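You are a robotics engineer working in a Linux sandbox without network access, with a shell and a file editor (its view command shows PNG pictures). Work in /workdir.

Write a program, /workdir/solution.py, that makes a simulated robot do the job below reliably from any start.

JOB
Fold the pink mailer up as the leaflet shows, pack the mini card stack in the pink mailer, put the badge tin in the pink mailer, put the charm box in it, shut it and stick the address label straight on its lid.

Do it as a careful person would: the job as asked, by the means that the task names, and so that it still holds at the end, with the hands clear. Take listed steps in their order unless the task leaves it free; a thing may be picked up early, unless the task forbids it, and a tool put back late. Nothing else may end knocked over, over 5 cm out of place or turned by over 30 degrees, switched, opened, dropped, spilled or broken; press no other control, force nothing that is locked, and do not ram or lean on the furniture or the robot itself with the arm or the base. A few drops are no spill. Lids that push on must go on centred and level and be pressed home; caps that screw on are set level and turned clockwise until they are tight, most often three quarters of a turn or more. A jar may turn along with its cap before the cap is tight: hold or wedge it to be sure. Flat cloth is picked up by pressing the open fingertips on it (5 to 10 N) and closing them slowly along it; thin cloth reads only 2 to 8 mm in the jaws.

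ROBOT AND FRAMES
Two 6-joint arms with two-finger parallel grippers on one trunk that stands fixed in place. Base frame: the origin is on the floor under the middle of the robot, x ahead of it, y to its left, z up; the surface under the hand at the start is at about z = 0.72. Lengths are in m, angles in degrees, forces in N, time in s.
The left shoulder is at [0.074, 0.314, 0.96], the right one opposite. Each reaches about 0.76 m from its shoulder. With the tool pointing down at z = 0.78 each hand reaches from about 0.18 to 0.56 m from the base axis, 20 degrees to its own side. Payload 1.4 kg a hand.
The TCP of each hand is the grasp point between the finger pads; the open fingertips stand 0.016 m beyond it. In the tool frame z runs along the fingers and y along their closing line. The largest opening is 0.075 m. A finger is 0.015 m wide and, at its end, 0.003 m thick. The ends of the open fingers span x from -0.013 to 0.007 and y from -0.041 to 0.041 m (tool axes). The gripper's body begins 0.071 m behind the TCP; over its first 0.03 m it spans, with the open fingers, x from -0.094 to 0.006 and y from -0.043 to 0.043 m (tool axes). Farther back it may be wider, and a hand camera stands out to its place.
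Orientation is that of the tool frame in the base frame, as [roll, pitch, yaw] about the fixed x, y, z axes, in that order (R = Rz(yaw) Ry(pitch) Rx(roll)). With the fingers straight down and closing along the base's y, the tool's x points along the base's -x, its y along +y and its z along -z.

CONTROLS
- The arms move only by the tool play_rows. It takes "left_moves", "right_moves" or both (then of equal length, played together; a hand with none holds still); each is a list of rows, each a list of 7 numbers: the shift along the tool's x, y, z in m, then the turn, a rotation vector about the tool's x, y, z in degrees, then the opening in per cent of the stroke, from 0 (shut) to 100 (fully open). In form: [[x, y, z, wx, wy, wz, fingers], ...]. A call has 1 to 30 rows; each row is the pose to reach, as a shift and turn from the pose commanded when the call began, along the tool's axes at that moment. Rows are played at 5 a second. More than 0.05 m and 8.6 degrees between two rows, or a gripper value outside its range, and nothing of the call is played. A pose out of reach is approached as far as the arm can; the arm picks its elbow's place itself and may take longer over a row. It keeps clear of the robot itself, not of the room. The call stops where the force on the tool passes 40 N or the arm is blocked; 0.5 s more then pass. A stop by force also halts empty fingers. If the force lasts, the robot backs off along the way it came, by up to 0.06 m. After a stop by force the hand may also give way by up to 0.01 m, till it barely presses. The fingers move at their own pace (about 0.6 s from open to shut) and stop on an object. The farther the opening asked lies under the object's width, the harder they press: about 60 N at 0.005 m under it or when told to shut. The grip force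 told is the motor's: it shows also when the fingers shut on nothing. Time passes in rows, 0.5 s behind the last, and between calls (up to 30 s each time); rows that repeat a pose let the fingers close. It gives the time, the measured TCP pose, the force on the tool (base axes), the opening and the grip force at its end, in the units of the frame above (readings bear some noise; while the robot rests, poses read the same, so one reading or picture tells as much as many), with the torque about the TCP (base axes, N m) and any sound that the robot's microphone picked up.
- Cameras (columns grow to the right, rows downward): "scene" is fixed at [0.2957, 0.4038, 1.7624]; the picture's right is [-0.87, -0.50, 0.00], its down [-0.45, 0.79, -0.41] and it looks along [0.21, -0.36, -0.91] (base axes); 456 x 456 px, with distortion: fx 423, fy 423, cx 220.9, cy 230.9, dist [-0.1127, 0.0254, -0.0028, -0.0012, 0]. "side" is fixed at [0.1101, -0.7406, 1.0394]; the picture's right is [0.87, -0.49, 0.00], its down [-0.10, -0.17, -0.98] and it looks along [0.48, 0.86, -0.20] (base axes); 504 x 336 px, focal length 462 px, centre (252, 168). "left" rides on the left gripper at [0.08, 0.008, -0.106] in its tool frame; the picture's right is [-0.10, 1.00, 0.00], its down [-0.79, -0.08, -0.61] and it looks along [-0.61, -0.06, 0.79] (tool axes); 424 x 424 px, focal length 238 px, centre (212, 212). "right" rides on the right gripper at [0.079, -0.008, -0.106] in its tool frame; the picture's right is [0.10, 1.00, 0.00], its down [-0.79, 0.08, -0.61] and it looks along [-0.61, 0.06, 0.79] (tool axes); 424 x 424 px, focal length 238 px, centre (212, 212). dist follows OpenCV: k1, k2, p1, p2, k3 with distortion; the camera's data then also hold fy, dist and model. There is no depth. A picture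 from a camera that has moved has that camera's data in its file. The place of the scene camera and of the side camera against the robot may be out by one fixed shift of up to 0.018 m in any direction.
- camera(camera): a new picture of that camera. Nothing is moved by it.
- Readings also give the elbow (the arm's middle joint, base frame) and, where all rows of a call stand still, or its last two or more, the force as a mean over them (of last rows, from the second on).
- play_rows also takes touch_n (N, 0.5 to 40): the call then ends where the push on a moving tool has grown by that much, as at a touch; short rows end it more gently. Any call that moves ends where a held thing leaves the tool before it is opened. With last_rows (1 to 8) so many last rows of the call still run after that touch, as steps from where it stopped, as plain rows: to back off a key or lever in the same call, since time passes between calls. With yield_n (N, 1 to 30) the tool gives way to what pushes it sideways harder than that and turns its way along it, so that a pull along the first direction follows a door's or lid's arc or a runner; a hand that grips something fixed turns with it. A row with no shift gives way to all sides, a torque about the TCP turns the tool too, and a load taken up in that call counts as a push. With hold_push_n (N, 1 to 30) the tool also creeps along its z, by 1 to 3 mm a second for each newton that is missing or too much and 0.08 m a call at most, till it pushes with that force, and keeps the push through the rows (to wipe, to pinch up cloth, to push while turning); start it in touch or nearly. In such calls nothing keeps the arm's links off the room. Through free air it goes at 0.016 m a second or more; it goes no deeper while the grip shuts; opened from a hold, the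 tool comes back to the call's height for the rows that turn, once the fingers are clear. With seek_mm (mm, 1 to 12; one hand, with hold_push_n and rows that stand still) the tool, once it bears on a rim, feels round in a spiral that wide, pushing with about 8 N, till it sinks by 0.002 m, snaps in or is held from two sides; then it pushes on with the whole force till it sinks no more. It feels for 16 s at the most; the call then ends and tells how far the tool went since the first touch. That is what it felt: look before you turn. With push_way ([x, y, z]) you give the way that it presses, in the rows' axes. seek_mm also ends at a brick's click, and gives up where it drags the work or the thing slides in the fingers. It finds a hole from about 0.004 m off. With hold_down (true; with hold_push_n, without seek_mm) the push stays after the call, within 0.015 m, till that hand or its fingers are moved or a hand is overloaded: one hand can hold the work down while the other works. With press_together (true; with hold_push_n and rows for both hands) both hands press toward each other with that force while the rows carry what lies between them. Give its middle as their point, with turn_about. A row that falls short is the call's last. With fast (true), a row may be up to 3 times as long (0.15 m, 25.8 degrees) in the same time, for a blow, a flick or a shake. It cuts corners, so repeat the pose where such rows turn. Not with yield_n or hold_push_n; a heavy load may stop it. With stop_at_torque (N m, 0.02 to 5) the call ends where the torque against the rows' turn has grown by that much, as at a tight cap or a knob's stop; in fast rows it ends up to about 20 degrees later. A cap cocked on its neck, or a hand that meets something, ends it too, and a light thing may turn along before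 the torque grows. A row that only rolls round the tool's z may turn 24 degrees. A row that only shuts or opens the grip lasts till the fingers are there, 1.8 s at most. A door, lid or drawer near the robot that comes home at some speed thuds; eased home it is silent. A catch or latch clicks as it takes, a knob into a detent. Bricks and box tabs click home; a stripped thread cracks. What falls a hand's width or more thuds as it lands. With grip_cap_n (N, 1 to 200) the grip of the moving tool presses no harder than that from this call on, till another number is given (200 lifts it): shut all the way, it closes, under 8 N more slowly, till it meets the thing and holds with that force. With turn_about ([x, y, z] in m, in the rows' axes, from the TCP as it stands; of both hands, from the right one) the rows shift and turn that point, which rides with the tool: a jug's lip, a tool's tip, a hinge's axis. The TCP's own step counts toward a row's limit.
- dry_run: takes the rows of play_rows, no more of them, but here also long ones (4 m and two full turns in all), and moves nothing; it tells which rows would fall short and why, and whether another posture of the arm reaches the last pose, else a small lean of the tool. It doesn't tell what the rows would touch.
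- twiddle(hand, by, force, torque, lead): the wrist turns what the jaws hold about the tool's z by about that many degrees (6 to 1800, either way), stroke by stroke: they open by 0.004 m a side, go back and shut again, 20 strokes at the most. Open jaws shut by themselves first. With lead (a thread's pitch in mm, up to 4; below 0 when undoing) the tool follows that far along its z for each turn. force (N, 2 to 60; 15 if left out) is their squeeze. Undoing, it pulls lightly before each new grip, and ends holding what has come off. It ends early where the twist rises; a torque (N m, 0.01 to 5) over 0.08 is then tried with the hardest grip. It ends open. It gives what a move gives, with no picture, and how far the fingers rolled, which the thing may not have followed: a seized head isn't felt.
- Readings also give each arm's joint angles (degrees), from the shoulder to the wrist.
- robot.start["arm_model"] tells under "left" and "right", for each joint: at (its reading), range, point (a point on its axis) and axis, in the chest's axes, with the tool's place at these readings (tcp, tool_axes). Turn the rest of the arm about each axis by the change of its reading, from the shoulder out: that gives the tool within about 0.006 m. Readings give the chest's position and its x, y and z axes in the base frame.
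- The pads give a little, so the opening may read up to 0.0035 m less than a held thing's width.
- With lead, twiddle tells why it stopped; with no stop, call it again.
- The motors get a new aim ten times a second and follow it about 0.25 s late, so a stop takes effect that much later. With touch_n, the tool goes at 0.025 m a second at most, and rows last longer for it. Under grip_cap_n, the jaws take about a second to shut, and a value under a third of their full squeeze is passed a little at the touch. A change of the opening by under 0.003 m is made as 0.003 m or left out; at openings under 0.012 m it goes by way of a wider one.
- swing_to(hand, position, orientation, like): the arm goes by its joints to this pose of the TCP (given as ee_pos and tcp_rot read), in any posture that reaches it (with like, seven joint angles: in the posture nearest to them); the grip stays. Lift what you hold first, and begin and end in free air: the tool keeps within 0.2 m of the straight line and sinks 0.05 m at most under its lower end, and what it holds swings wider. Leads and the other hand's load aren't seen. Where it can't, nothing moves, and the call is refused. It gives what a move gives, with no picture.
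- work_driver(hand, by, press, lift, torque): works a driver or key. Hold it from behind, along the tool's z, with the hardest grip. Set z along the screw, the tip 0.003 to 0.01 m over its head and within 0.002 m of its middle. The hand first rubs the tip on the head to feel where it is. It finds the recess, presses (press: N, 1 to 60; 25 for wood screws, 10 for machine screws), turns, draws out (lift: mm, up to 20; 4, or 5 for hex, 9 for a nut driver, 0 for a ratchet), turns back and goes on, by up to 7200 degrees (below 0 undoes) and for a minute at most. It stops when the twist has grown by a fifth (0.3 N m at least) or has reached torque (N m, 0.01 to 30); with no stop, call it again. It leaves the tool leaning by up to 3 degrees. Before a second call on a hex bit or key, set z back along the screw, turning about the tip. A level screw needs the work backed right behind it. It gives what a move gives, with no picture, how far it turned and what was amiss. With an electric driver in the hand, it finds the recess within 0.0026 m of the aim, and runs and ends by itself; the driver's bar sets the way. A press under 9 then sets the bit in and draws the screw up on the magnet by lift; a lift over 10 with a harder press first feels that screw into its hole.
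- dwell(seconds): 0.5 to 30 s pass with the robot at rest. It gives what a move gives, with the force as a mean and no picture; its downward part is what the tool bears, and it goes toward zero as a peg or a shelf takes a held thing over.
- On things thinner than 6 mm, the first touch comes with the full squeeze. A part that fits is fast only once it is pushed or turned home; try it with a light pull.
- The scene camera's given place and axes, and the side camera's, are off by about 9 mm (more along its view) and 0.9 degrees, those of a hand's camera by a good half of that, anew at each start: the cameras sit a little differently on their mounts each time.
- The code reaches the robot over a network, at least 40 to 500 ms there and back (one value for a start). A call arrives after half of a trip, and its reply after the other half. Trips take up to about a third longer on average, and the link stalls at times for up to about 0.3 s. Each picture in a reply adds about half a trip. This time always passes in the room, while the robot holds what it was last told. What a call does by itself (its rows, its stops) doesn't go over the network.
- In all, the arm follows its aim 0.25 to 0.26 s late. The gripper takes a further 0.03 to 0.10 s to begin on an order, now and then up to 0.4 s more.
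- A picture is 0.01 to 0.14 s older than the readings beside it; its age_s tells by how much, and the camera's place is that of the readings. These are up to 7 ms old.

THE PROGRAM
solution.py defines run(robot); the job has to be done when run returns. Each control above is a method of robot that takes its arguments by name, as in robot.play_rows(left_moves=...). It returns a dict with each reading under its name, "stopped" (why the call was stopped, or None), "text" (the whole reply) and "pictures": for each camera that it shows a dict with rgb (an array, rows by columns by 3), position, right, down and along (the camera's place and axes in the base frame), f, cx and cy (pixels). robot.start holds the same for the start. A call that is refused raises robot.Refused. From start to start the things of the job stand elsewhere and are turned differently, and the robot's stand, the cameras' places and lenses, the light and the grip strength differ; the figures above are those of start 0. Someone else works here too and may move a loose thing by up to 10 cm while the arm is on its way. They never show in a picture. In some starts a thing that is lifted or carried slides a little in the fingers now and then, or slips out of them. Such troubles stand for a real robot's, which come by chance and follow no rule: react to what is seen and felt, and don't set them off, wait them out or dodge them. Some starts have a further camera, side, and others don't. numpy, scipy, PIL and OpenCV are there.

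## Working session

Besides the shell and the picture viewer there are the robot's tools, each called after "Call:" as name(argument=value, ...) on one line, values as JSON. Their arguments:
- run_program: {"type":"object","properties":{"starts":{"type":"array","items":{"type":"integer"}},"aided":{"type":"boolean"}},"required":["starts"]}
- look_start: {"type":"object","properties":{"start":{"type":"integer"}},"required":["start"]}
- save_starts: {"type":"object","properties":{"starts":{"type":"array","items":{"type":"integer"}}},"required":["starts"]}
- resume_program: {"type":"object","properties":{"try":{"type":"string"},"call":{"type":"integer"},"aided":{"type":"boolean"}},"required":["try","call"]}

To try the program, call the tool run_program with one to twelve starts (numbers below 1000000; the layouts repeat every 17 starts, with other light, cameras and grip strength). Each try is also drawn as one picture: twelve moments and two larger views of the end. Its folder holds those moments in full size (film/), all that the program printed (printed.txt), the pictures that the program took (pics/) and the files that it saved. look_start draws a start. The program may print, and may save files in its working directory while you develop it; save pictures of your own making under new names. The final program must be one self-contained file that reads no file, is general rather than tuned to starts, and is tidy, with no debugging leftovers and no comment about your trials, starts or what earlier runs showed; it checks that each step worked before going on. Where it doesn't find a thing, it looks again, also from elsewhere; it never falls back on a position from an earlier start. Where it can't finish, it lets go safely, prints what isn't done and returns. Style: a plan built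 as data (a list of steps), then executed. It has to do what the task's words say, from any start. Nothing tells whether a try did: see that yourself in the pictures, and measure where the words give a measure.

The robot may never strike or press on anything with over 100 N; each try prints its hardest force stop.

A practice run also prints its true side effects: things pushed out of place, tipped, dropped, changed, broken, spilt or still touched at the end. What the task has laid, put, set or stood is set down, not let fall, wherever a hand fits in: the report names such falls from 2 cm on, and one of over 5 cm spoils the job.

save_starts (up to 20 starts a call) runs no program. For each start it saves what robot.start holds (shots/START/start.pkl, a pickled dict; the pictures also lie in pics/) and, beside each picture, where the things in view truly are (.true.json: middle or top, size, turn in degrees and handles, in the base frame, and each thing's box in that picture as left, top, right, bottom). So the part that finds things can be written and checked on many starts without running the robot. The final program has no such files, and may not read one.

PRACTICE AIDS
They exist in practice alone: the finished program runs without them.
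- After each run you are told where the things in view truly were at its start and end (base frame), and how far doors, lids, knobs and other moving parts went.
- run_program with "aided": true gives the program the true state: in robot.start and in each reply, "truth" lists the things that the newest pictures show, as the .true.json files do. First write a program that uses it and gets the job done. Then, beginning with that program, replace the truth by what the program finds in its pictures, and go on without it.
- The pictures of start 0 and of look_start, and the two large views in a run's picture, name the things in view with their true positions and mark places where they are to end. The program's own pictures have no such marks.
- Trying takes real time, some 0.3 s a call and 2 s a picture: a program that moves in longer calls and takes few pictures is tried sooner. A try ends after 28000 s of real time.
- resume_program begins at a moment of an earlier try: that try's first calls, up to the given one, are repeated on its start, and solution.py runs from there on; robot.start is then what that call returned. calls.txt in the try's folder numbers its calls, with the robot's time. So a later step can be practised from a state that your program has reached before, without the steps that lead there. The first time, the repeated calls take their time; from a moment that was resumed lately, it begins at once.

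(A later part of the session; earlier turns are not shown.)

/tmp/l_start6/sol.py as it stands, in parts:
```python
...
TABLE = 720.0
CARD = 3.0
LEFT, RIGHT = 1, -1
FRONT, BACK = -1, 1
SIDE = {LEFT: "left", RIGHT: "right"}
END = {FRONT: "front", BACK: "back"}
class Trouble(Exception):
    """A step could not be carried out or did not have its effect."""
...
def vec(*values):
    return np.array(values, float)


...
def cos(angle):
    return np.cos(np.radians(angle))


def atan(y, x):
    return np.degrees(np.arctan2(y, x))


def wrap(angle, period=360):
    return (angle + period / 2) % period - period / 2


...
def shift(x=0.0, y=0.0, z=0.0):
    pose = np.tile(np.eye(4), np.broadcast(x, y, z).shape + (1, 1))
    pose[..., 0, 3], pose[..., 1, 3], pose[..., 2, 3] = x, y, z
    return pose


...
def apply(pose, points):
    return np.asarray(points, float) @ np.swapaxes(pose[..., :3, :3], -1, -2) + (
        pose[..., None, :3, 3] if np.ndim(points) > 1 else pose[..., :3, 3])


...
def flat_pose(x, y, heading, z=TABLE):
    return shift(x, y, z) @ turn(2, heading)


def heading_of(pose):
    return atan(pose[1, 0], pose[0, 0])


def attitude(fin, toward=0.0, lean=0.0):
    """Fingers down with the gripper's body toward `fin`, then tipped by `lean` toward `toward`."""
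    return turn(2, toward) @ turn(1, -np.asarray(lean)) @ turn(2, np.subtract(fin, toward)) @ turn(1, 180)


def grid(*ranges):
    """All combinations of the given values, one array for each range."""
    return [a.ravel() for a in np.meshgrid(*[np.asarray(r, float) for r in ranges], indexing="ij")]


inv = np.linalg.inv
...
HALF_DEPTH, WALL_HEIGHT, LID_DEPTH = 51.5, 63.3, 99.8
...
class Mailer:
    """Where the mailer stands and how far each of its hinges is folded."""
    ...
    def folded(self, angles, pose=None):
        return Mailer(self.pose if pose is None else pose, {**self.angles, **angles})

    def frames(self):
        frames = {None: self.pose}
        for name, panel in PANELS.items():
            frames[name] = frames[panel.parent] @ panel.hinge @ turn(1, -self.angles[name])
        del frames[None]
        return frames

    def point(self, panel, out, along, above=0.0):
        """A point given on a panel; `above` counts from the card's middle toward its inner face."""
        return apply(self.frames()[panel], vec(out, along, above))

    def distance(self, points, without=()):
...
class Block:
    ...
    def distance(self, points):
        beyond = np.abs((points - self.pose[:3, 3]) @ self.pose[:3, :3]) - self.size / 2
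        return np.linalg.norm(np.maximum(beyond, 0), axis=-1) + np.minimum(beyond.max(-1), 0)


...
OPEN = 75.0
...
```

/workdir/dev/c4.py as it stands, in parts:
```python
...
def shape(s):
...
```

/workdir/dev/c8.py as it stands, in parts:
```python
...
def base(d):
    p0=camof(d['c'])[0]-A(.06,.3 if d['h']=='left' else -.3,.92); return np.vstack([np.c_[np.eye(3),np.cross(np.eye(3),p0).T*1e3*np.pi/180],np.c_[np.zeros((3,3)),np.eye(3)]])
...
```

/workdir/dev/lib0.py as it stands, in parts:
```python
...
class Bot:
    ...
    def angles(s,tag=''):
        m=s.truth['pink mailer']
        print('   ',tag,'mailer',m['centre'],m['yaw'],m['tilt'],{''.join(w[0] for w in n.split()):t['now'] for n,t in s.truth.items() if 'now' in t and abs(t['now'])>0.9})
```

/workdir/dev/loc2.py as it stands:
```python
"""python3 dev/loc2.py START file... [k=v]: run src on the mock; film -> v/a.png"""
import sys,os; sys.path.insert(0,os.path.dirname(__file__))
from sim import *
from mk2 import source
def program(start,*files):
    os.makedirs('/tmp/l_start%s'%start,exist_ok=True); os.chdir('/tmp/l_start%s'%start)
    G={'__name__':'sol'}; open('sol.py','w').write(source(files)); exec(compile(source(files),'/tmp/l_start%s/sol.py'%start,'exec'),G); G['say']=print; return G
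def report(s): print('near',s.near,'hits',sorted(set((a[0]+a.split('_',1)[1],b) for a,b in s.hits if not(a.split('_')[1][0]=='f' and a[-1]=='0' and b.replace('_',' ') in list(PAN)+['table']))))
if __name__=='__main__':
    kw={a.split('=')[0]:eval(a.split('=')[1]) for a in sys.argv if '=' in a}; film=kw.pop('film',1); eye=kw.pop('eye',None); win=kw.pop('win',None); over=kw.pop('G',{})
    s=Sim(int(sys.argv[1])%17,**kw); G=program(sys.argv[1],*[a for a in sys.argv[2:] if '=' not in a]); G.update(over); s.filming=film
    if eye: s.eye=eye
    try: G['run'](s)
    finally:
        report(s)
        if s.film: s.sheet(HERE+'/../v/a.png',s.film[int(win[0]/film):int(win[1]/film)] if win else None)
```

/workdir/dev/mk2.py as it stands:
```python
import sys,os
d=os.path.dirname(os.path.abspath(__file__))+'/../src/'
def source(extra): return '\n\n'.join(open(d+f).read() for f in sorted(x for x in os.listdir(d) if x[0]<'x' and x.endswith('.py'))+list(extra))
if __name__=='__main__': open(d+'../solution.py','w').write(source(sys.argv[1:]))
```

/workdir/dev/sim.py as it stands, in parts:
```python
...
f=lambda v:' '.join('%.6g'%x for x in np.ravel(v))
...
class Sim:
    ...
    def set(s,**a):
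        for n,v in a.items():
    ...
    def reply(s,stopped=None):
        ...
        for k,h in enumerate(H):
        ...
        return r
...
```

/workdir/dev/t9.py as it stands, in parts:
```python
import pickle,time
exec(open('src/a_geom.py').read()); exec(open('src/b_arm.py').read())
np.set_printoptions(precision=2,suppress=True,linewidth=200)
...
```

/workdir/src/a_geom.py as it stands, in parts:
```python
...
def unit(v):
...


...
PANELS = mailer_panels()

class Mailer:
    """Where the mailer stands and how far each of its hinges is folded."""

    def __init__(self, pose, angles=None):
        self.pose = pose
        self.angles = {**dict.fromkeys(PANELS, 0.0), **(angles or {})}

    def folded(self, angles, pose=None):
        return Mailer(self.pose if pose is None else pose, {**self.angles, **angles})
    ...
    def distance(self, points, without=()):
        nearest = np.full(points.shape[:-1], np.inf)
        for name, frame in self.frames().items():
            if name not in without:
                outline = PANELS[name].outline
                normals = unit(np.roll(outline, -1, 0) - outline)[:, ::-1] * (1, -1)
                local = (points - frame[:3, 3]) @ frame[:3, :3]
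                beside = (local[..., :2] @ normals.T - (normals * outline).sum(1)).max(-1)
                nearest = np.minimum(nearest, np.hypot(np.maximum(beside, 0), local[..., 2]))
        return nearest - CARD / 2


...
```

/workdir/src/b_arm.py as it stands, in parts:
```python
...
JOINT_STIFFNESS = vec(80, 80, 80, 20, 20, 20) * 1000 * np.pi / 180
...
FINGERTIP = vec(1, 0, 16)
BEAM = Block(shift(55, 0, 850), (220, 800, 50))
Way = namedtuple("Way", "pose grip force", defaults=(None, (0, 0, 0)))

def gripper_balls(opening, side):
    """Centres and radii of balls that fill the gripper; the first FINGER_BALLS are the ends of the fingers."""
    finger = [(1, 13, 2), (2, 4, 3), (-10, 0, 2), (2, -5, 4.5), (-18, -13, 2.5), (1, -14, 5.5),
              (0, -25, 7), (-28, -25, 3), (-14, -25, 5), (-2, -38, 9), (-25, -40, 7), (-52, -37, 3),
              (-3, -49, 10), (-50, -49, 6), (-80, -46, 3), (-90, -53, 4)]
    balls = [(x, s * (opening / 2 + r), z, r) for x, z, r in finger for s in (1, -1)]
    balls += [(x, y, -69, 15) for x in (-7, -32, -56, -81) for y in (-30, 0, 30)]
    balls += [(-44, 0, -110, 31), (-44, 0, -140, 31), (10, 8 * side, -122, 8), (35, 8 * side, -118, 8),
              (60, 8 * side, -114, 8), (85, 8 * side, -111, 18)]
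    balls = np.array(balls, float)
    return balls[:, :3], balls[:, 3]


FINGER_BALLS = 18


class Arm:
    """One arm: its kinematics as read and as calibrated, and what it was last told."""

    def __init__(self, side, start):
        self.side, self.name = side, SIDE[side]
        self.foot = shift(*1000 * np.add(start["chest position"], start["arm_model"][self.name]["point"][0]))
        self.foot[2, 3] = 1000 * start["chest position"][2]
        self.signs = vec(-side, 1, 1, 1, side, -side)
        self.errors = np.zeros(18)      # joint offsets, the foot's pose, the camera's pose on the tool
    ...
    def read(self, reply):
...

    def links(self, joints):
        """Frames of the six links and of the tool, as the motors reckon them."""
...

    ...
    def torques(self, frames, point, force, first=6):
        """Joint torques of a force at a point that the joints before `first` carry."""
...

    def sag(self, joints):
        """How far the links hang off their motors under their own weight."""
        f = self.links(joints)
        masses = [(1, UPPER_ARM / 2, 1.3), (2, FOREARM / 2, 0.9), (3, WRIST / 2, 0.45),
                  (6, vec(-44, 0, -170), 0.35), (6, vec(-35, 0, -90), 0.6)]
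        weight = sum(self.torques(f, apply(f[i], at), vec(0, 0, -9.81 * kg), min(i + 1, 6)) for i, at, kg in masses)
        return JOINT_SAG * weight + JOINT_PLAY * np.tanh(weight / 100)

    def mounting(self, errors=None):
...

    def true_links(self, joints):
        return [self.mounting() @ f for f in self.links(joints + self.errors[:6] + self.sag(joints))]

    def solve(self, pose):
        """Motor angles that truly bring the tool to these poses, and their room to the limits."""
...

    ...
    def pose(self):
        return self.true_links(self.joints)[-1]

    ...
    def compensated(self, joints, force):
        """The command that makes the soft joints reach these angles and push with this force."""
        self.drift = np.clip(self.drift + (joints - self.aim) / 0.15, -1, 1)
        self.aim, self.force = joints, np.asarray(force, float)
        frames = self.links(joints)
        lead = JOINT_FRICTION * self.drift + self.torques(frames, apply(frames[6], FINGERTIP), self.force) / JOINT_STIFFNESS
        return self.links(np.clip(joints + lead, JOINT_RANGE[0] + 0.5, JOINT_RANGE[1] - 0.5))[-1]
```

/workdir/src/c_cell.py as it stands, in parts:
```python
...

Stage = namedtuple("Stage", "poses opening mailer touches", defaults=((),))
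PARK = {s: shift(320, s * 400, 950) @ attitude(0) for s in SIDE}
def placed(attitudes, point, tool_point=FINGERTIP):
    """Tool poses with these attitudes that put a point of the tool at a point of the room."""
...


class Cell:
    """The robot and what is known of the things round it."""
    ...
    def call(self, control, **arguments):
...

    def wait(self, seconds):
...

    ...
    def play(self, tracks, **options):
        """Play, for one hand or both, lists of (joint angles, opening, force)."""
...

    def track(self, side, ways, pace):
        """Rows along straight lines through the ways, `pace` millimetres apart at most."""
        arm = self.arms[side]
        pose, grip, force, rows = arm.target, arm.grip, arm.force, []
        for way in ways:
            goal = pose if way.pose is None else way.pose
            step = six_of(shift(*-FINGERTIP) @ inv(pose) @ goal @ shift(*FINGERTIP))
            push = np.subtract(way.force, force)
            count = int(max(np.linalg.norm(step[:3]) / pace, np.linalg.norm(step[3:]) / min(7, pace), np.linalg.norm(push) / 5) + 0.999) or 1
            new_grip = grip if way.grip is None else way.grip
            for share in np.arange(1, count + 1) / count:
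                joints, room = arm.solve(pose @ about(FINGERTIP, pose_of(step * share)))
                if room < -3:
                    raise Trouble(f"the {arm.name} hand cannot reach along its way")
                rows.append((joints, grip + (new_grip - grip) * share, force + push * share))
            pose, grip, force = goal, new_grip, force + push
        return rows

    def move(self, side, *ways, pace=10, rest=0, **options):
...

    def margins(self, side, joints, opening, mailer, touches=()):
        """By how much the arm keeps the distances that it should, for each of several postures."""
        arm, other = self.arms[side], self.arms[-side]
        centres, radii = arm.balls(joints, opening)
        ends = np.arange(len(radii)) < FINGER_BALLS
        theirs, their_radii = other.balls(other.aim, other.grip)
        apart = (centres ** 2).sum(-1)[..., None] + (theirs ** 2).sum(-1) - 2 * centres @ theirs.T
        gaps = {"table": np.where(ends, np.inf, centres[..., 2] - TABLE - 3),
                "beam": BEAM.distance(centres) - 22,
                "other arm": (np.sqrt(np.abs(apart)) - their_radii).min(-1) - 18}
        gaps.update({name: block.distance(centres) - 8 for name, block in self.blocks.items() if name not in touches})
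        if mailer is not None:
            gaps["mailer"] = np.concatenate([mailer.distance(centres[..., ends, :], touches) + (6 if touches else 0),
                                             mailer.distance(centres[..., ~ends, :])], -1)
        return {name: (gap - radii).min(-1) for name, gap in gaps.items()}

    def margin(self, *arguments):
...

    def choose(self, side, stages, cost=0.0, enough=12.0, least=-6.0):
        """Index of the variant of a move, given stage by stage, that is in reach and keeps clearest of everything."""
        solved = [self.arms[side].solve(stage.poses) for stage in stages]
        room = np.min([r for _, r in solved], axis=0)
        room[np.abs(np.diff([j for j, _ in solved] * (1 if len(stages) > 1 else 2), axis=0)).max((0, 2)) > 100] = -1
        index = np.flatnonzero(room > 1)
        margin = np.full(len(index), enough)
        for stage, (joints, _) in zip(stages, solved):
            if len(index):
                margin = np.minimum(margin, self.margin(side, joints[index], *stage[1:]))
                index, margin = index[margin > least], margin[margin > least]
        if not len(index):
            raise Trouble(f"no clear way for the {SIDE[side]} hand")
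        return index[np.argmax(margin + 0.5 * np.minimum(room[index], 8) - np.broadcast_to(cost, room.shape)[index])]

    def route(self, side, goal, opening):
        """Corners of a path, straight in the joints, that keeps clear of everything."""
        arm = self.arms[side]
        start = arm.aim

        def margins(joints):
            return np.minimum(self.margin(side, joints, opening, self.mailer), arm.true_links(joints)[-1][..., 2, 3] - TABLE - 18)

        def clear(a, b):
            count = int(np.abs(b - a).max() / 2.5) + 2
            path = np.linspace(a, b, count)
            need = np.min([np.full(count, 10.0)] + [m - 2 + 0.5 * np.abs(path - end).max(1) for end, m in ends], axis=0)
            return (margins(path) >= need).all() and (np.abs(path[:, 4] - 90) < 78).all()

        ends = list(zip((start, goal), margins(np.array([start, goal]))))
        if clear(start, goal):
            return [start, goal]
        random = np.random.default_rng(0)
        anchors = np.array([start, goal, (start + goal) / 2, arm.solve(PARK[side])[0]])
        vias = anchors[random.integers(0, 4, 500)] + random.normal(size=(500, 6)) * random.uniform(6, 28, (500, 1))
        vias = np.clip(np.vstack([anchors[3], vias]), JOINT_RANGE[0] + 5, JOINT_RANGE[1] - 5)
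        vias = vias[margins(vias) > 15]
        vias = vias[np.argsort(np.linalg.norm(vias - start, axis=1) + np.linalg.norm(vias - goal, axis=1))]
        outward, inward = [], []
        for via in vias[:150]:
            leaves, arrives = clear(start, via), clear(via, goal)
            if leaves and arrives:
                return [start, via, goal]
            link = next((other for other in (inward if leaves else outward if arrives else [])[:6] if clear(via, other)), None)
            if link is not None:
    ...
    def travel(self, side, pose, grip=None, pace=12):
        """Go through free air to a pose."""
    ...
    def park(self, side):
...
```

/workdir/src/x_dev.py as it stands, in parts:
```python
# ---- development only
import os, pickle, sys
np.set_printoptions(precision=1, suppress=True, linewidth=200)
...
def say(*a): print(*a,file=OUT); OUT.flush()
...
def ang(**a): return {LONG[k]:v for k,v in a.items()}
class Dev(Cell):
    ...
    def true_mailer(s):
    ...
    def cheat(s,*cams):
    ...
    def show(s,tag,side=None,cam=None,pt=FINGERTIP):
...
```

```bash
cd /workdir
python3 - <<'E'
s=open('src/b_arm.py').read()
i=s.index('def gripper_balls'); j=s.index('class Arm')
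s=s[:i]+'''def gripper_balls(opening, side):
    """Centres and radii of balls that fill the gripper."""
    finger = [(5.5 - 0.14 * h, 16 - h, 1.5 + 0.14 * h) for h in (2, 6, 10.5, 16, 22.5, 30, 39, 50, 63)]
    finger += [(-4.5, 14, 1.6), (-12, 2, 2), (-20, -12, 2.5), (-28, -25, 3), (-52, -37, 3), (-80, -46, 3), (-90, -53, 4),
               (-14, -25, 5), (-25, -40, 7), (-50, -49, 6)]
    balls = [(x, s * (opening / 2 + r), z, r) for x, z, r in finger for s in (1, -1)]
    balls += [(x, y, -69, 15) for x in (-7, -32, -56, -81) for y in (-30, 0, 30)]
    balls += [(-44, 0, -110, 31), (-44, 0, -140, 31), (10, 8 * side, -122, 8), (35, 8 * side, -118, 8),
              (60, 8 * side, -114, 8), (85, 8 * side, -111, 18)]
    balls = np.array(balls, float)
    return balls[:, :3], balls[:, 3]


BEHIND_TIP = np.r_[FINGERTIP[2] - gripper_balls(0, 1)[0][:, 2], np.full(11, 200.0)]


'''+s[j:]
s=s.replace('''    def sag(self, joints):
        """How far the links hang off their motors under their own weight."""''','''    def sag(self, joints, force=(0, 0, 0)):
        """How far the links hang off their motors under their own weight while the tool pushes with this force."""''')
s=s.replace('''for i, at, kg in masses)
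        return''','''for i, at, kg in masses)
        weight = weight - self.torques(f, apply(f[6], FINGERTIP), vec(*force))
        return''')
s=s.replace('''    def true_links(self, joints):
        return [self.mounting() @ f for f in self.links(joints + self.errors[:6] + self.sag(joints))]''','''    def true_links(self, joints, force=(0, 0, 0)):
        return [self.mounting() @ f for f in self.links(joints + self.errors[:6] + self.sag(joints, force))]''')
s=s.replace("return self.true_links(self.joints)[-1]","return self.true_links(self.joints, self.force)[-1]")
s=s.replace('''self.force) / JOINT_STIFFNESS
''','''self.force) / JOINT_STIFFNESS
        lead += self.sag(joints) - self.sag(joints, force)
''')
open('src/b_arm.py','w').write(s)

s=open('src/c_cell.py').read()
s=s.replace('''Stage = namedtuple("Stage", "poses opening mailer touches", defaults=((),))''','''Stage = namedtuple("Stage", "poses opening mailer touches cost force other", defaults=((), 0.0, (0, 0, 0), None))
ALONE = ()''')
i=s.index('    def margins'); j=s.index('    def route')
s=s[:i]+'''    def margins(self, side, joints, stage, at_least=-np.inf):
        """By how much the arm keeps the distance that it should from each thing, for one posture or several."""
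        other = self.arms[-side]
        centres, radii = self.arms[side].balls(joints, stage.opening)
        gaps = {"table": (centres[..., 2] - TABLE, np.clip(0.2 * (BEHIND_TIP - 30), -6, 12)), "beam": (BEAM.distance(centres), 32)}
        gaps.update({name: (block.distance(centres), np.clip(BEHIND_TIP / 2, 8, 22))
                     for name, block in self.blocks.items() if name not in stage.touches})
        if stage.other is not ALONE:
            theirs, their_radii = other.balls(*(stage.other or (other.aim, other.grip)))
            apart = (centres ** 2).sum(-1)[..., None] + (theirs ** 2).sum(-1) - 2 * centres @ theirs.T
            gaps["other arm"] = ((np.sqrt(np.abs(apart)) - their_radii).min(-1), 30)
        if stage.mailer is not None:
            fingers = BEHIND_TIP < 60
            gap = np.empty(centres.shape[:-1])
            gap[..., fingers] = stage.mailer.distance(centres[..., fingers, :], stage.touches)
            gap[..., ~fingers] = stage.mailer.distance(centres[..., ~fingers, :])
            gaps["mailer"] = (gap, np.clip(0.25 * (BEHIND_TIP - 14), -3, 14))
        return {name: (gap - radii - np.maximum(wanted, at_least)).min(-1) for name, (gap, wanted) in gaps.items()}

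    def rate(self, side, stage, among=slice(None)):
        """Joint angles of a stage's poses, and what speaks against each of them (infinite where it is impossible)."""
        joints, room = self.arms[side].solve(stage.poses[among])
        cost = np.where(room > 1, np.broadcast_to(stage.cost, len(stage.poses))[among] + np.maximum(9 - room, 0) ** 2 / 10, np.inf)
        if np.isfinite(cost).any():
            short = np.maximum(-np.array(list(self.margins(side, joints[room > 1], stage).values())), 0)
            cost[room > 1] += np.where(short.max(0) < 12, (short ** 2).sum(0) / 4, np.inf)
        return joints, cost

    def choose(self, side, stages):
        """Of several variants of a move, each given as one pose in every stage, the one in reach that keeps clearest."""
        solved = [self.arms[side].solve(stage.poses) for stage in stages]
        total = np.where(np.min([room for _, room in solved], axis=0) > 1, 0, np.inf)
        for (before, _), (after, _) in zip(solved, solved[1:]):
            total[np.abs(after - before).max(1) > 100] = np.inf
        for stage in stages:
            among = np.flatnonzero(np.isfinite(total))
            if len(among):
                total[among] += self.rate(side, stage, among)[1]
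        if not np.isfinite(total).any():
            raise Trouble(f"no clear way for the {SIDE[side]} hand")
        return [stage._replace(poses=stage.poses[total.argmin()]) for stage in stages]

    def thread(self, side, stages):
        """One pose from each stage, so that the arm keeps clear and moves least on the way through them."""
        layers, total, before = [], np.zeros(1), None
        for stage in stages:
            joints, cost = self.rate(side, stage)
            among = np.flatnonzero(np.isfinite(cost))
            if not len(among):
                raise Trouble(f"no clear way for the {SIDE[side]} hand")
            joints = joints[among]
            step = np.zeros((len(among), 1))
            if before is not None:
                step = ((joints ** 2).sum(1)[:, None] + (before ** 2).sum(1) - 2 * joints @ before.T) / 250
            sums = step + step ** 2 / 20 + total
            layers.append((among, sums.argmin(1)))
            total, before = sums.min(1) + cost[among], joints
        index, chosen = total.argmin(), []
        for stage, (among, previous) in zip(stages[::-1], layers[::-1]):
            chosen.insert(0, stage._replace(poses=stage.poses[among[index]]))
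            index = previous[index]
        return chosen

    def follow(self, side, stages, **options):
        self.move(side, *[Way(stage.poses, stage.opening, stage.force) for stage in stages], **options)

'''+s[j:]
s=s.replace('''            return np.minimum(self.margin(side, joints, opening, self.mailer), arm.true_links(joints)[-1][..., 2, 3] - TABLE - 18)''','''            return np.min(list(self.margins(side, joints, Stage(None, opening, self.mailer), 14).values()), axis=0)''')
s=s.replace("np.full(count, 10.0)] + [m - 2 + 0.5 *","np.full(count, 4.0)] + [m - 2 + 0.5 *").replace("margins(vias) > 15","margins(vias) > 8")
open('src/c_cell.py','w').write(s)

s=open('src/x_dev.py').read()
i=s.index('    def choose'); 
s=s[:i]+'''    def choose(s,side,stages): return s.planned(Cell.choose,side,stages)
    def thread(s,side,stages): return s.planned(Cell.thread,side,stages)
    def planned(s,f,side,stages):
        t=time.time()
        try: r=f(s,side,stages)
        except Trouble:
            say('   NO WAY',SIDE[side])
            for j,st in enumerate(stages):
                q,room=s.arms[side].solve(st.poses); k=room>1
                if not k.any(): say('    ',j,'unreachable',room.max().round(1)); continue
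                M=s.margins(side,q[k],st); w=np.min(list(M.values()),0); i=w.argmax(); say('    ',j,'reach',k.sum(),'free',(w>-12).sum(),{n:round(v[i]) for n,v in M.items() if v[i]<0})
            raise
        if VERBOSE:
            w={}; rooms=[]; A=[]
            for j,st in enumerate(r):
                q,room=s.arms[side].solve(st.poses); rooms.append(room)
                for n,v in s.margins(side,q,st).items():
                    if v<w.get(n,(-1,))[0]: w[n]=(round(float(v)),j)
                R=(inv(flat_pose(0,0,heading_of(s.mailer.pose)))@st.poses)[:3,:3] if s.mailer else st.poses; tw,ln=atan(R[1,2],R[0,2]),np.degrees(np.arccos(np.clip(-R[2,2],-1,1))); U=inv(attitude(0,tw,ln))[:3,:3]@R
                a=f'{wrap(-atan(U[1,0],U[0,0])):.0f}/{tw:.0f}/{ln:.0f}'
                if not A or A[-1]!=a: A.append(a)
            say(f'   {f.__name__} {SIDE[side]} {time.time()-t:.1f}s room {min(rooms):.0f}',w,' '.join(A if VERBOSE>1 else A[:1]+A[1:][-1:]))
        return r
    def observe(s,tag='',*a,**k):
        if not s.mock: s.call('camera',camera='scene')
        guess=s.mailer; true=s.true_mailer()
        s.mailer=Mailer(true.pose,{**(guess.angles if guess else {}),**{n:a for n,a in true.angles.items() if n in s.fresh}}); s.show(tag)
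    def trace(s,tag,side=None,cam=None,pt=FINGERTIP):
        if VERBOSE: s.show(tag,side,None if s.mock else cam,pt)
VERBOSE=1
'''
s=s.replace('import os, pickle, sys','import os, pickle, sys, time')
open('src/x_dev.py','w').write(s)
E
cat > src/e_fold.py <<'E'
# ---------------------------------------------------------------- folding

TIP_CORNERS = np.array([(x, y, 0) for x in (-6, 6) for y in (-3, 3)], float)
ATTITUDES = np.concatenate([attitude(*grid(range(0, 360, 20), np.arange(count) * 360 / count, [lean]))
                            for lean, count in ((0, 1), (12, 6), (24, 12), (36, 16), (48, 18), (60, 20), (70, 20))])
UP = vec(0, 0, 1)


def settled(angle, seconds=0.0):
    """The angle that a crease springs back to after it was held at this one."""
    return max(angle - 7, 0) * (0.68 - 0.18 * np.exp(-seconds / 11))


def chain(side, outer=0.0, bend=0.0):
    """Hinge angles of a side's outer wall, wall top and inner wall."""
    return {f"{SIDE[side]} outer wall": outer, f"{SIDE[side]} wall top": bend / 2, f"{SIDE[side]} inner wall": bend / 2}


def touching(attitudes, point, normal):
    """Poses in which the shut fingertips touch a surface at this point, pushing along its normal."""
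    depth = (TIP_CORNERS @ (normal @ attitudes[..., :3, :3])[..., None]).max(-2)
    return placed(attitudes, point - depth * normal)


def aside(mailer, side, poses):
    """A cost that keeps a hand's body on its own side of the mailer."""
    return -0.01 * side * apply(inv(mailer.pose) @ poses, vec(-30, 0, -130))[..., 1]


def hold(cell, side, panel, spots, work=(), states=(), opening=0.0, force=15.0):
    """Pin a panel to the table with the fingertips, out of the way of the other hand's coming work."""
    mailer = cell.mailer
    if opening:
        fin, lean = grid(range(0, 360, 15), range(-50, 51, 10))
        attitudes = attitude(fin, fin, lean)
    else:
        attitudes = ATTITUDES[-ATTITUDES[:, 2, 2] > cos(50)]
    attitudes = flat_pose(0, 0, heading_of(mailer.pose), 0) @ attitudes
    down = np.concatenate([touching(attitudes, mailer.point(panel, *spot, CARD / 2), -UP) for spot in spots])
    cost = 3 * aside(mailer, side, down) + 8 * (1 + down[:, 2, 2])
    stages = [Stage(down @ shift(z=-40), opening, mailer), Stage(down, opening, mailer, (panel,), cost)]
    stages += [Stage(down, opening, state, (panel,)) for state in states]
    stages += [Stage(down, opening, stage.mailer, (panel,), other=(cell.arms[-side].solve(stage.poses)[0], stage.opening))
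               for stage in work]
    above, down = [stage.poses for stage in cell.choose(side, stages)[:2]]
    cell.travel(side, above, opening)
    rows = cell.track(side, [Way(shift(z=8) @ down)], 12)
    rows += cell.track(side, [Way(down), Way(None, None, -force * UP)], 4, rows)
    cell.play({side: rows})


def lift_off(cell, side):
    """Take the push away and back off along the fingers."""
    cell.move(side, Way(None), Way(cell.arms[side].target @ shift(z=-40)), pace=15)


def crease(cell, side, hinge, approach, contacts, spots, seconds):
    """Push a panel round its hinge with shut fingertips while the other hand holds the base, and ease it back.

    `approach` gives points in the mailer's frame, `contacts` (hinge angle, out, along) on the panel's outer face.
    """
    mailer = cell.mailer
    attitudes = flat_pose(0, 0, heading_of(mailer.pose), 0) @ ATTITUDES
    stages = [Stage(touching(attitudes, apply(mailer.pose, point), -UP), 0, mailer, other=ALONE) for point in approach]
    for angle, out, along in contacts:
        state = mailer.folded({hinge: angle})
        poses = touching(attitudes, state.point(hinge, out, along, -CARD / 2), state.frames()[hinge][:3, 2])
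        stages.append(Stage(poses, 0, state, cost=aside(mailer, side, poses), other=ALONE))
    work = cell.thread(side, stages)
    hold(cell, -side, "base", spots, work)
    cell.travel(side, work[0].poses, 0)
    cell.follow(side, work[1:len(approach)], pace=8)
    cell.trace("in", side)
    cell.follow(side, work[len(approach):], pace=9)
    cell.wait(seconds)
    cell.trace("far", side, SIDE[side])
    rest = settled(contacts[-1][0], seconds + 2)
    back = [stage for stage in work[:len(approach) - 1:-1] if stage.mailer.angles[hinge] > rest - 36]
    cell.follow(side, back[1:], pace=12)
    cell.mailer = mailer.folded({hinge: rest})


def raise_back_wall(cell, side=LEFT):
    tilt = cell.mailer.angles["back wall"]
    x = HALF_DEPTH + 60 * cos(tilt)
    approach = [vec(x + 6, side * 108, 45), vec(x + 6, side * 106, 3), vec(x, side * 84, 3), vec(x - 4, side * 72, 3)]
    contacts = [(angle, 54, side * y) for angle, y in ((tilt + 10, 68), (42, 64), (60, 62), (78, 62), (96, 62), (114, 62), (130, 62), (145, 62))]
    crease(cell, side, "back wall", approach, contacts, [(-38, -side * y) for y in (55, 75)], 11)


def raise_front_wall(cell, side=RIGHT):
    tilt = cell.mailer.angles["front wall"]
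    x, y = -HALF_DEPTH - 62.5 * cos(tilt), side * 50
    approach = [vec(x - 16, y, 40), vec(x - 12, y, 3), vec(x + 5, y, 2)]
    contacts = [(angle, out, -y) for angle, out in ((tilt + 12, 54), (45, 50), (62, 47), (80, 45), (100, 45), (122, 45), (144, 45), (164, 45))]
    crease(cell, side, "front wall", approach, contacts, [(x, -side * y) for x in (24, 34) for y in (30, 60)], 3)


def fold_ear(cell, side, end):
    ear = f"{SIDE[side]} {END[end]} ear"
    along, now = -side * end * 20, cell.mailer.angles[ear]
    approach = [apply(inv(cell.mailer.pose), cell.mailer.point(ear, out, along, -depth)) for out, depth in ((40, 24), (34, 12))]
    contacts = [(angle, 32, along) for angle in np.linspace(now + 10, 160, 8)]
    crease(cell, side, ear, approach, contacts, [(x, -side * y) for x in (-15, 0, 15) for y in (25, 50)], 1)
E
python3 - <<'E'
s=open('/workdir/src/c_cell.py').read()
s=s.replace('''    def track(self, side, ways, pace):
        """Rows along straight lines through the ways, `pace` millimetres apart at most."""
        arm = self.arms[side]
        pose, grip, force, rows = arm.target, arm.grip, arm.force, []''','''    def track(self, side, ways, pace, after=()):
        """Rows along straight lines through the ways, `pace` millimetres apart at most, from here or after other rows."""
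        arm = self.arms[side]
        joints, grip, force = after[-1] if after else (arm.aim, arm.grip, arm.force)
        pose, rows = arm.true_links(joints)[-1], []''')
open('/workdir/src/c_cell.py','w').write(s)
E
cat > src/y2.py <<'E'
def run(robot):
    if hasattr(robot,'snap'): robot.set(fw=16,bw=16,lwt=15,liw=28); robot.step(.5); robot.start=robot.reply(); robot.start['arm_model']=robot.S0['arm_model']
    c=Dev(robot); c.cheat(); c.mailer=c.mailer.folded(ang(bw=16))
    c.park(LEFT); c.park(RIGHT)
    raise_back_wall(c); c.observe('bw'); lift_off(c,RIGHT); c.park(RIGHT); c.park(LEFT)
    raise_front_wall(c); c.observe('fw'); lift_off(c,LEFT); c.park(LEFT); c.park(RIGHT)
    for side in (LEFT,RIGHT):
        for end in (BACK,FRONT):
            fold_ear(c,side,end); c.observe('ear'); lift_off(c,-side); c.park(side); c.park(-side)
E
time python3 dev/loc2.py 6 x_dev.py y2.py film=2 "eye=(-200,30,.7)" "G={'VERBOSE':2}" "pose=(.40,-.05,0)" 2>&1 | tail -50
```

```text
   thread left 0.5s room 11 {'mailer': (-7, 8)} -100/-60/12 -100/-0/12 -100/30/24 -120/40/48 -100/36/60 -60/-120/12
   NO WAY right
     0 reach 1025 free 936 {}
     1 reach 1097 free 925 {}
     2 reach 1097 free 829 {}
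     3 reach 1097 free 857 {}
     4 reach 1097 free 757 {}
     5 reach 1097 free 585 {}
     6 reach 1097 free 549 {}
     7 reach 1097 free 376 {}
     8 reach 1097 free 318 {}
     9 reach 1097 free 13 {'other arm': -5, 'mailer': -2}
     10 reach 1097 free 0 {'table': -12, 'other arm': -13, 'mailer': -18}
     11 reach 1097 free 198 {}
     12 reach 1097 free 34 {}
     13 reach 1097 free 0 {'other arm': -7, 'mailer': -16}
near {'d': 0.1, 'who': ('left_cap1', 'beam'), 'call': 1} hits []
Traceback (most recent call last):
  File "/workdir/dev/loc2.py", line 13, in <module>
    try: G['run'](s)
         ~~~~~~~~^^^
  File "/tmp/l_start6/sol.py", line 720, in run
    raise_back_wall(c); c.observe('bw'); lift_off(c,RIGHT); c.park(RIGHT); c.park(LEFT)
    ~~~~~~~~~~~~~~~^^^
  File "/tmp/l_start6/sol.py", line 625, in raise_back_wall
    crease(cell, side, "back wall", approach, contacts, [(-38, -side * y) for y in (55, 75)], 11)
    ~~~~~~^^^^^^^^^^^^^^^^^^^^^^^^^^^^^^^^^^^^^^^^^^^^^^^^^^^^^^^^^^^^^^^^^^^^^^^^^^^^^^^^^^^^^^^
  File "/tmp/l_start6/sol.py", line 607, in crease
    hold(cell, -side, "base", spots, work)
    ~~~~^^^^^^^^^^^^^^^^^^^^^^^^^^^^^^^^^^
  File "/tmp/l_start6/sol.py", line 582, in hold
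    above, down = [stage.poses for stage in cell.choose(side, stages)[:2]]
                                            ~~~~~~~~~~~^^^^^^^^^^^^^^
  File "/tmp/l_start6/sol.py", line 684, in choose
    def choose(s,side,stages): return s.planned(Cell.choose,side,stages)
                                      ~~~~~~~~~^^^^^^^^^^^^^^^^^^^^^^^^^
  File "/tmp/l_start6/sol.py", line 688, in planned
    try: r=f(s,side,stages)
           ~^^^^^^^^^^^^^^^
  File "/tmp/l_start6/sol.py", line 461, in choose
    raise Trouble(f"no clear way for the {SIDE[side]} hand")
sol.Trouble: no clear way for the right hand
real	0m3.545s
user	0m3.634s
sys	0m0.245s
```

```bash
cd /workdir && python3 - <<'E'
s=open('src/c_cell.py').read()
s=s.replace('''            gaps["mailer"] = (gap, np.clip(0.25 * (BEHIND_TIP - 14), -3, 14))
''','''            gaps["mailer"] = (gap + 7 * np.minimum(gap - radii, 0), np.clip(0.25 * (BEHIND_TIP - 14), -3, 14))
''')
open('src/c_cell.py','w').write(s)
s=open('src/e_fold.py').read()
s=s.replace("def crease(cell, side, hinge, approach, contacts, spots, seconds):","def crease(cell, side, hinge, approach, contacts, spots, seconds, held=180):")
s=s.replace('''    stages = [Stage(touching(attitudes, apply(mailer.pose, point), -UP), 0, mailer, other=ALONE) for point in approach]
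''','''    raised = mailer.folded({hinge: contacts[0][0]})
    stages = [Stage(touching(attitudes, apply(mailer.pose, point), -UP), 0, mailer if i < 2 else raised, other=ALONE)
              for i, point in enumerate(approach)]
''')
s=s.replace('''    hold(cell, -side, "base", spots, work)
''','''    steadied = [stage for stage in work if stage.mailer.angles[hinge] <= held]
    hold(cell, -side, "base", spots, steadied)
''')
s=s.replace('''    cell.follow(side, work[len(approach):], pace=9)
''','''    cell.follow(side, steadied[len(approach):], pace=9)
    if len(steadied) < len(work):
        cell.mailer = steadied[-1].mailer
        cell.trace("held", side)
        lift_off(cell, -side)
        cell.park(-side)
        cell.follow(side, work[len(steadied):], pace=9)
''')
s=s.replace("(114, 62), (130, 62), (145, 62))]","(114, 62), (130, 62), (146, 62), (162, 62))]").replace("for y in (55, 75)], 11)","for y in (55, 75)], 2, 115)")
s=s.replace("(100, 45), (122, 45)","(98, 45), (114, 45), (130, 45)").replace("(144, 45), (164, 45)","(146, 45), (162, 45)").replace("for x in (24, 34) for y in (30, 60)], 3)","for x in (0, 15, 30) for y in (40, 70)], 2, 115)")
open('src/e_fold.py','w').write(s)
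s=open('src/y2.py').read()
s=s.replace("lift_off(c,RIGHT); c.park(RIGHT); ","").replace("lift_off(c,LEFT); c.park(LEFT); ","")
open('src/y2.py','w').write(s)
E
time python3 dev/loc2.py 6 x_dev.py y2.py film=2 "eye=(-200,30,.7)" "G={'VERBOSE':2}" "pose=(.40,-.05,0)" 2>&1 | grep -v '^  File\|^    [a-z~^]'| tail -50
```

```text
   NO WAY left
     0 reach 481 free 427 {}
     1 reach 478 free 66 {}
     2 reach 473 free 0 {'table': -13, 'mailer': -20}
     3 reach 466 free 0 {'mailer': -25}
     4 reach 467 free 0 {'table': -10, 'mailer': -18}
     5 reach 473 free 0 {'mailer': -17}
     6 reach 485 free 0 {'mailer': -17}
     7 reach 516 free 3 {'mailer': -4}
     8 reach 550 free 27 {}
     9 reach 580 free 89 {}
     10 reach 601 free 163 {}
     11 reach 616 free 248 {}
     12 reach 626 free 306 {}
near {'d': 0.1, 'who': ('left_cap1', 'beam'), 'call': 1} hits []
Traceback (most recent call last):
sol.Trouble: no clear way for the left hand
real	0m1.301s
user	0m1.468s
sys	0m0.040s
```

```bash
cd /workdir
python3 - <<'E'
s=open('src/a_geom.py').read()
s=s.replace('''                outline = PANELS[name].outline
                normals = unit(np.roll(outline, -1, 0) - outline)[:, ::-1] * (1, -1)
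                local = (points - frame[:3, 3]) @ frame[:3, :3]
                beside = (local[..., :2] @ normals.T - (normals * outline).sum(1)).max(-1)
                nearest = np.minimum(nearest, np.hypot(np.maximum(beside, 0), local[..., 2]))
''','''                local = (points - frame[:3, 3]) @ frame[:3, :3]
                nearest = np.minimum(nearest, np.hypot(np.maximum(beside(name, local), 0), local[..., 2]))
''')
s=s.replace('''class Mailer:''','''def beside(panel, points):
    """How far points, given in a panel's frame, lie outside its outline."""
    outline = PANELS[panel].outline
    normals = unit(np.roll(outline, -1, 0) - outline)[:, ::-1] * (1, -1)
    return (points[..., :2] @ normals.T - (normals * outline).sum(1)).max(-1)


class Mailer:''')
open('src/a_geom.py','w').write(s)
s=open('src/e_fold.py').read()
s=s.replace("(60, 20), (70, 20))","(60, 22), (70, 24), (80, 24))")
s=s.replace('''TIP_CORNERS = np.array([(x, y, 0) for x in (-6, 6) for y in (-3, 3)], float)
''','')
i=s.index('def touching'); j=s.index('def aside')
s=s[:i]+'''def fingertip(finger=0, opening=0.0):
    """The end of one finger (+1 or -1 along the closing line) or of both, in the tool's frame."""
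    return FINGERTIP + vec(0, finger * (opening / 2 + 1.5), 0)


def touching(attitudes, mailer, panel, spot, face=-1, finger=0, opening=0.0):
    """Poses in which a finger lies against a panel's outer (-1) or inner (+1) face with its tip at a spot.

    Also tells how far each tip stands off the face because the finger meets the panel's edge first.
    """
    frame = mailer.frames()[panel]
    poses = placed(attitudes, apply(frame, vec(*spot, 0)), fingertip(finger, opening))
    centres, radii = gripper_balls(opening, 0)
    own = (BEHIND_TIP[:len(radii)] < 65) & (finger * centres[:, 1] >= 0)
    local = apply(inv(frame) @ poses, centres[own])
    off = np.where(beside(panel, local) < radii[own] / 2, radii[own] - face * local[..., 2], 0).max(-1)
    return shift(*np.outer(face * frame[:3, 2], off + CARD / 2)) @ poses, off


def skimming(attitudes, point, finger=0, opening=0.0):
    """Poses with a fingertip over this point and the finger's lowest part at its height."""
    poses = placed(attitudes, point, fingertip(finger, opening))
    centres, radii = gripper_balls(opening, 0)
    end = (BEHIND_TIP[:len(radii)] < 12) & (finger * centres[:, 1] >= 0)
    return shift(z=point[2] - (apply(poses, centres[end])[..., 2] - radii[end]).min(-1)) @ poses


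'''+s[j:]
s=s.replace("down = np.concatenate([touching(attitudes, mailer.point(panel, *spot, CARD / 2), -UP) for spot in spots])","down = np.concatenate([skimming(attitudes, mailer.point(panel, *spot, CARD / 2), 0, opening) for spot in spots])")
s=s.replace('''def hold(cell, side, panel, spots, work=(), states=(), opening=0.0, force=15.0):
    """Pin a panel to the table with the fingertips, out of the way of the other hand's coming work."""''','''def holding(cell, side, panel, spots, work=(), states=(), opening=0.0):
    """Where a hand can pin a panel to the table, out of the way of the other hand's coming work."""''')
s=s.replace("stages = [Stage(down @ shift(z=-40), opening, mailer), Stage(down, opening, mailer, (panel,), cost)]","stages = [Stage(down @ shift(z=-40), opening, mailer, other=ALONE), Stage(down, opening, mailer, (panel,), cost, other=ALONE)]")
s=s.replace("Stage(down, opening, state, (panel,)) for","Stage(down, opening, state, (panel,), other=ALONE) for")
s=s.replace('''    above, down = [stage.poses for stage in cell.choose(side, stages)[:2]]
    cell.travel(side, above, opening)
''','''    return cell.choose(side, stages)[1]


def hold(cell, side, stage, force=15.0):
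    down = stage.poses
    cell.travel(side, down @ shift(z=-40), stage.opening)
''')
i=s.index('def crease')
s=s[:i]+'''def crease(cell, side, hinge, approach, push, spots, seconds, held=180):
    """Push a panel round its hinge while the other hand holds the base, and ease it back."""
    mailer = cell.mailer
    work = cell.thread(side, approach + push)
    steadied = [stage for stage in work if stage.mailer.angles[hinge] <= held]
    hold(cell, -side, holding(cell, -side, "base", spots, steadied))
    cell.travel(side, work[0].poses, work[0].opening)
    cell.follow(side, work[1:len(approach)], pace=8)
    cell.trace("in", side)
    cell.follow(side, steadied[len(approach):], pace=9)
    if len(steadied) < len(work):
        cell.mailer = steadied[-1].mailer
        cell.trace("held", side)
        lift_off(cell, -side)
        cell.park(-side)
        cell.follow(side, work[len(steadied):], pace=9)
    cell.wait(seconds)
    cell.trace("far", side, SIDE[side])
    rest = settled(work[-1].mailer.angles[hinge], seconds + 2)
    back = [stage for stage in work[:len(approach) - 1:-1] if stage.mailer.angles[hinge] > rest - 25]
    cell.follow(side, back[1:], pace=12)
    cell.mailer = mailer.folded({hinge: rest})


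def raise_wall(cell, end, side):
    """Slide the open gripper's lower finger in under the wall's ear and carry the wall over the base."""
    mailer, wall, ear = cell.mailer, f"{END[end]} wall", f"{SIDE[side]} {END[end]} ear"
    attitudes = flat_pose(0, 0, heading_of(mailer.pose), 0) @ ATTITUDES
    finger, tilt = side * end, mailer.angles[wall]
    ramps = attitudes[-finger * attitudes[:, 2, 1] > cos(33)]
    x = end * (HALF_DEPTH + 38 * cos(tilt))
    approach = [Stage(skimming(ramps, apply(mailer.pose, vec(x, side * y, z)), finger, OPEN), OPEN, state, loose, other=ALONE)
                for y, z, state, loose in ((146, 35, mailer, ()), (144, 1, mailer, ()),
                                           (110, 1, mailer.folded({wall: tilt + 5}), (ear,)),
                                           (76, 2, mailer.folded({wall: tilt + 12}), (ear,)))]
    push = []
    for angle, out, y in ((42, 40, 68), (58, 42, 66), (72, 44, 66), (86, 46, 66), (100, 46, 66), (114, 46, 66),
                          (128, 46, 66), (140, 46, 64), (152, 46, 62), (163, 46, 60)):
        state = mailer.folded({wall: angle})
        poses, off = touching(attitudes, state, wall, (out, side * end * y), -1, finger, OPEN)
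        pad = -finger * poses[:, :3, 1] @ state.frames()[wall][:3, 2]
        cost = off ** 2 / 12 + aside(mailer, side, poses) + np.where((off > 16) | (pad < -0.2), np.inf, 0)
        push.append(Stage(poses, OPEN, state, (ear,) if angle < 120 else (), cost, other=ALONE))
    crease(cell, side, wall, approach, push, [(-end * x, -side * y) for x in (15, 35) for y in (45, 72)], 2, 115)


def fold_ear(cell, side, end):
    mailer, ear = cell.mailer, f"{SIDE[side]} {END[end]} ear"
    attitudes = flat_pose(0, 0, heading_of(mailer.pose), 0) @ ATTITUDES
    along, now = -side * end * 20, mailer.angles[ear]
    approach = [Stage(placed(attitudes, mailer.point(ear, out, along + up * np.sign(along), -depth)), 0, mailer, other=ALONE)
                for out, up, depth in ((42, 12, 28), (34, 0, 16))]
    push = []
    for angle in np.linspace(now + 10, 160, 8):
        state = mailer.folded({ear: angle})
        poses, off = touching(attitudes, state, ear, (32, along))
        push.append(Stage(poses, 0, state, (), off ** 2 / 12 + aside(mailer, side, poses) + np.where(off > 12, np.inf, 0), other=ALONE))
    crease(cell, side, ear, approach, push, [(x, -side * y) for x in (-15, 0, 15) for y in (25, 50)], 1)
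'''
open('src/e_fold.py','w').write(s)
s=open('src/y2.py').read()
s=s.replace("raise_back_wall(c)","raise_wall(c,BACK,LEFT)").replace("raise_front_wall(c)","raise_wall(c,FRONT,FS)")+"FS=RIGHT\n"
open('src/y2.py','w').write(s)
E
cat > dev/m.sh <<'E'
#!/bin/bash
cd /workdir; python3 dev/loc2.py "$@" 2>&1 | grep -v '^  File\|^    [a-z~^]\|^ *[~^]\|^Traceback' | sed 's/ 721.4\]/]/; s/ 0\.0 / /' | cut -c1-${W:-230}
E
chmod +x dev/m.sh; time dev/m.sh 6 x_dev.py y2.py film=1.5 "eye=(-200,30,.7)" "G={'VERBOSE':2}" "pose=(.38,-.05,0)"
```

```text
   NO WAY left
     0 reach 43 free 37 {}
     1 reach 40 free 14 {}
     2 reach 41 free 14 {}
     3 reach 44 free 4 {'mailer': -2}
     4 reach 572 free 2 {'mailer': -9}
     5 reach 594 free 1 {'mailer': -11}
     6 reach 617 free 4 {'mailer': -4}
     7 reach 634 free 18 {}
     8 reach 664 free 39 {}
     9 reach 682 free 76 {}
     10 reach 691 free 104 {}
     11 reach 696 free 138 {}
     12 reach 696 free 187 {}
     13 reach 694 free 221 {}
near {'d': 0.1, 'who': ('left_cap1', 'beam'), 'call': 1} hits []
sol.Trouble: no clear way for the left hand
real	0m1.611s
user	0m1.636s
sys	0m0.086s
```

```bash
cd /workdir && sed -i 's/fingers = BEHIND_TIP < 60/fingers = BEHIND_TIP < 75/' src/c_cell.py && sed -i 's/q,room=s.arms\[side\].solve(st.poses); k=room>1$/q,room=s.arms[side].solve(st.poses); k=(room>1)\&np.isfinite(st.cost)/' src/x_dev.py && time dev/m.sh 6 x_dev.py y2.py film=1.5 "eye=(-200,30,.7)" "G={'VERBOSE':2}" "pose=(.38,-.05,0)"
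```

```text
   thread left 0.7s room 8 {'table': (-2, 1), 'mailer': (-9, 7)} 20/-75/70 0/-75/80 0/-60/80 0/-98/60 0/-100/48 -20/-100/48 -20/-90/36 -20/-90/24 -40/-90/24
   choose right 2.0s room 20 {} -80/60/24
#6 t18 in tip[95.1 66.1 38.4] err[ 0.3  2.1 -1.6] F[-3.5  3.5  3.3] w75.0 | [380.2 -49.9] 0.0 fw=16 bw=14 l=-2.8 lbe=24 lwt=15 liw=28
   STOP #7 force on left []
near {'d': 0.1, 'who': ('left_cap1', 'beam'), 'call': 1} hits [('lf1_1', 'left_back_ear'), ('lrail', 'left_lid_wing')]
sol.Trouble: a move ended early (force on left)
real	0m4.986s
user	0m4.894s
sys	0m0.298s
```

```bash
cd /workdir && dev/m.sh 6 x_dev.py y2.py film=.5 "eye=(-250,20,.7)" "win=(15,30)" "pose=(.38,-.05,0)" >/dev/null
```

```text
(no output)
```

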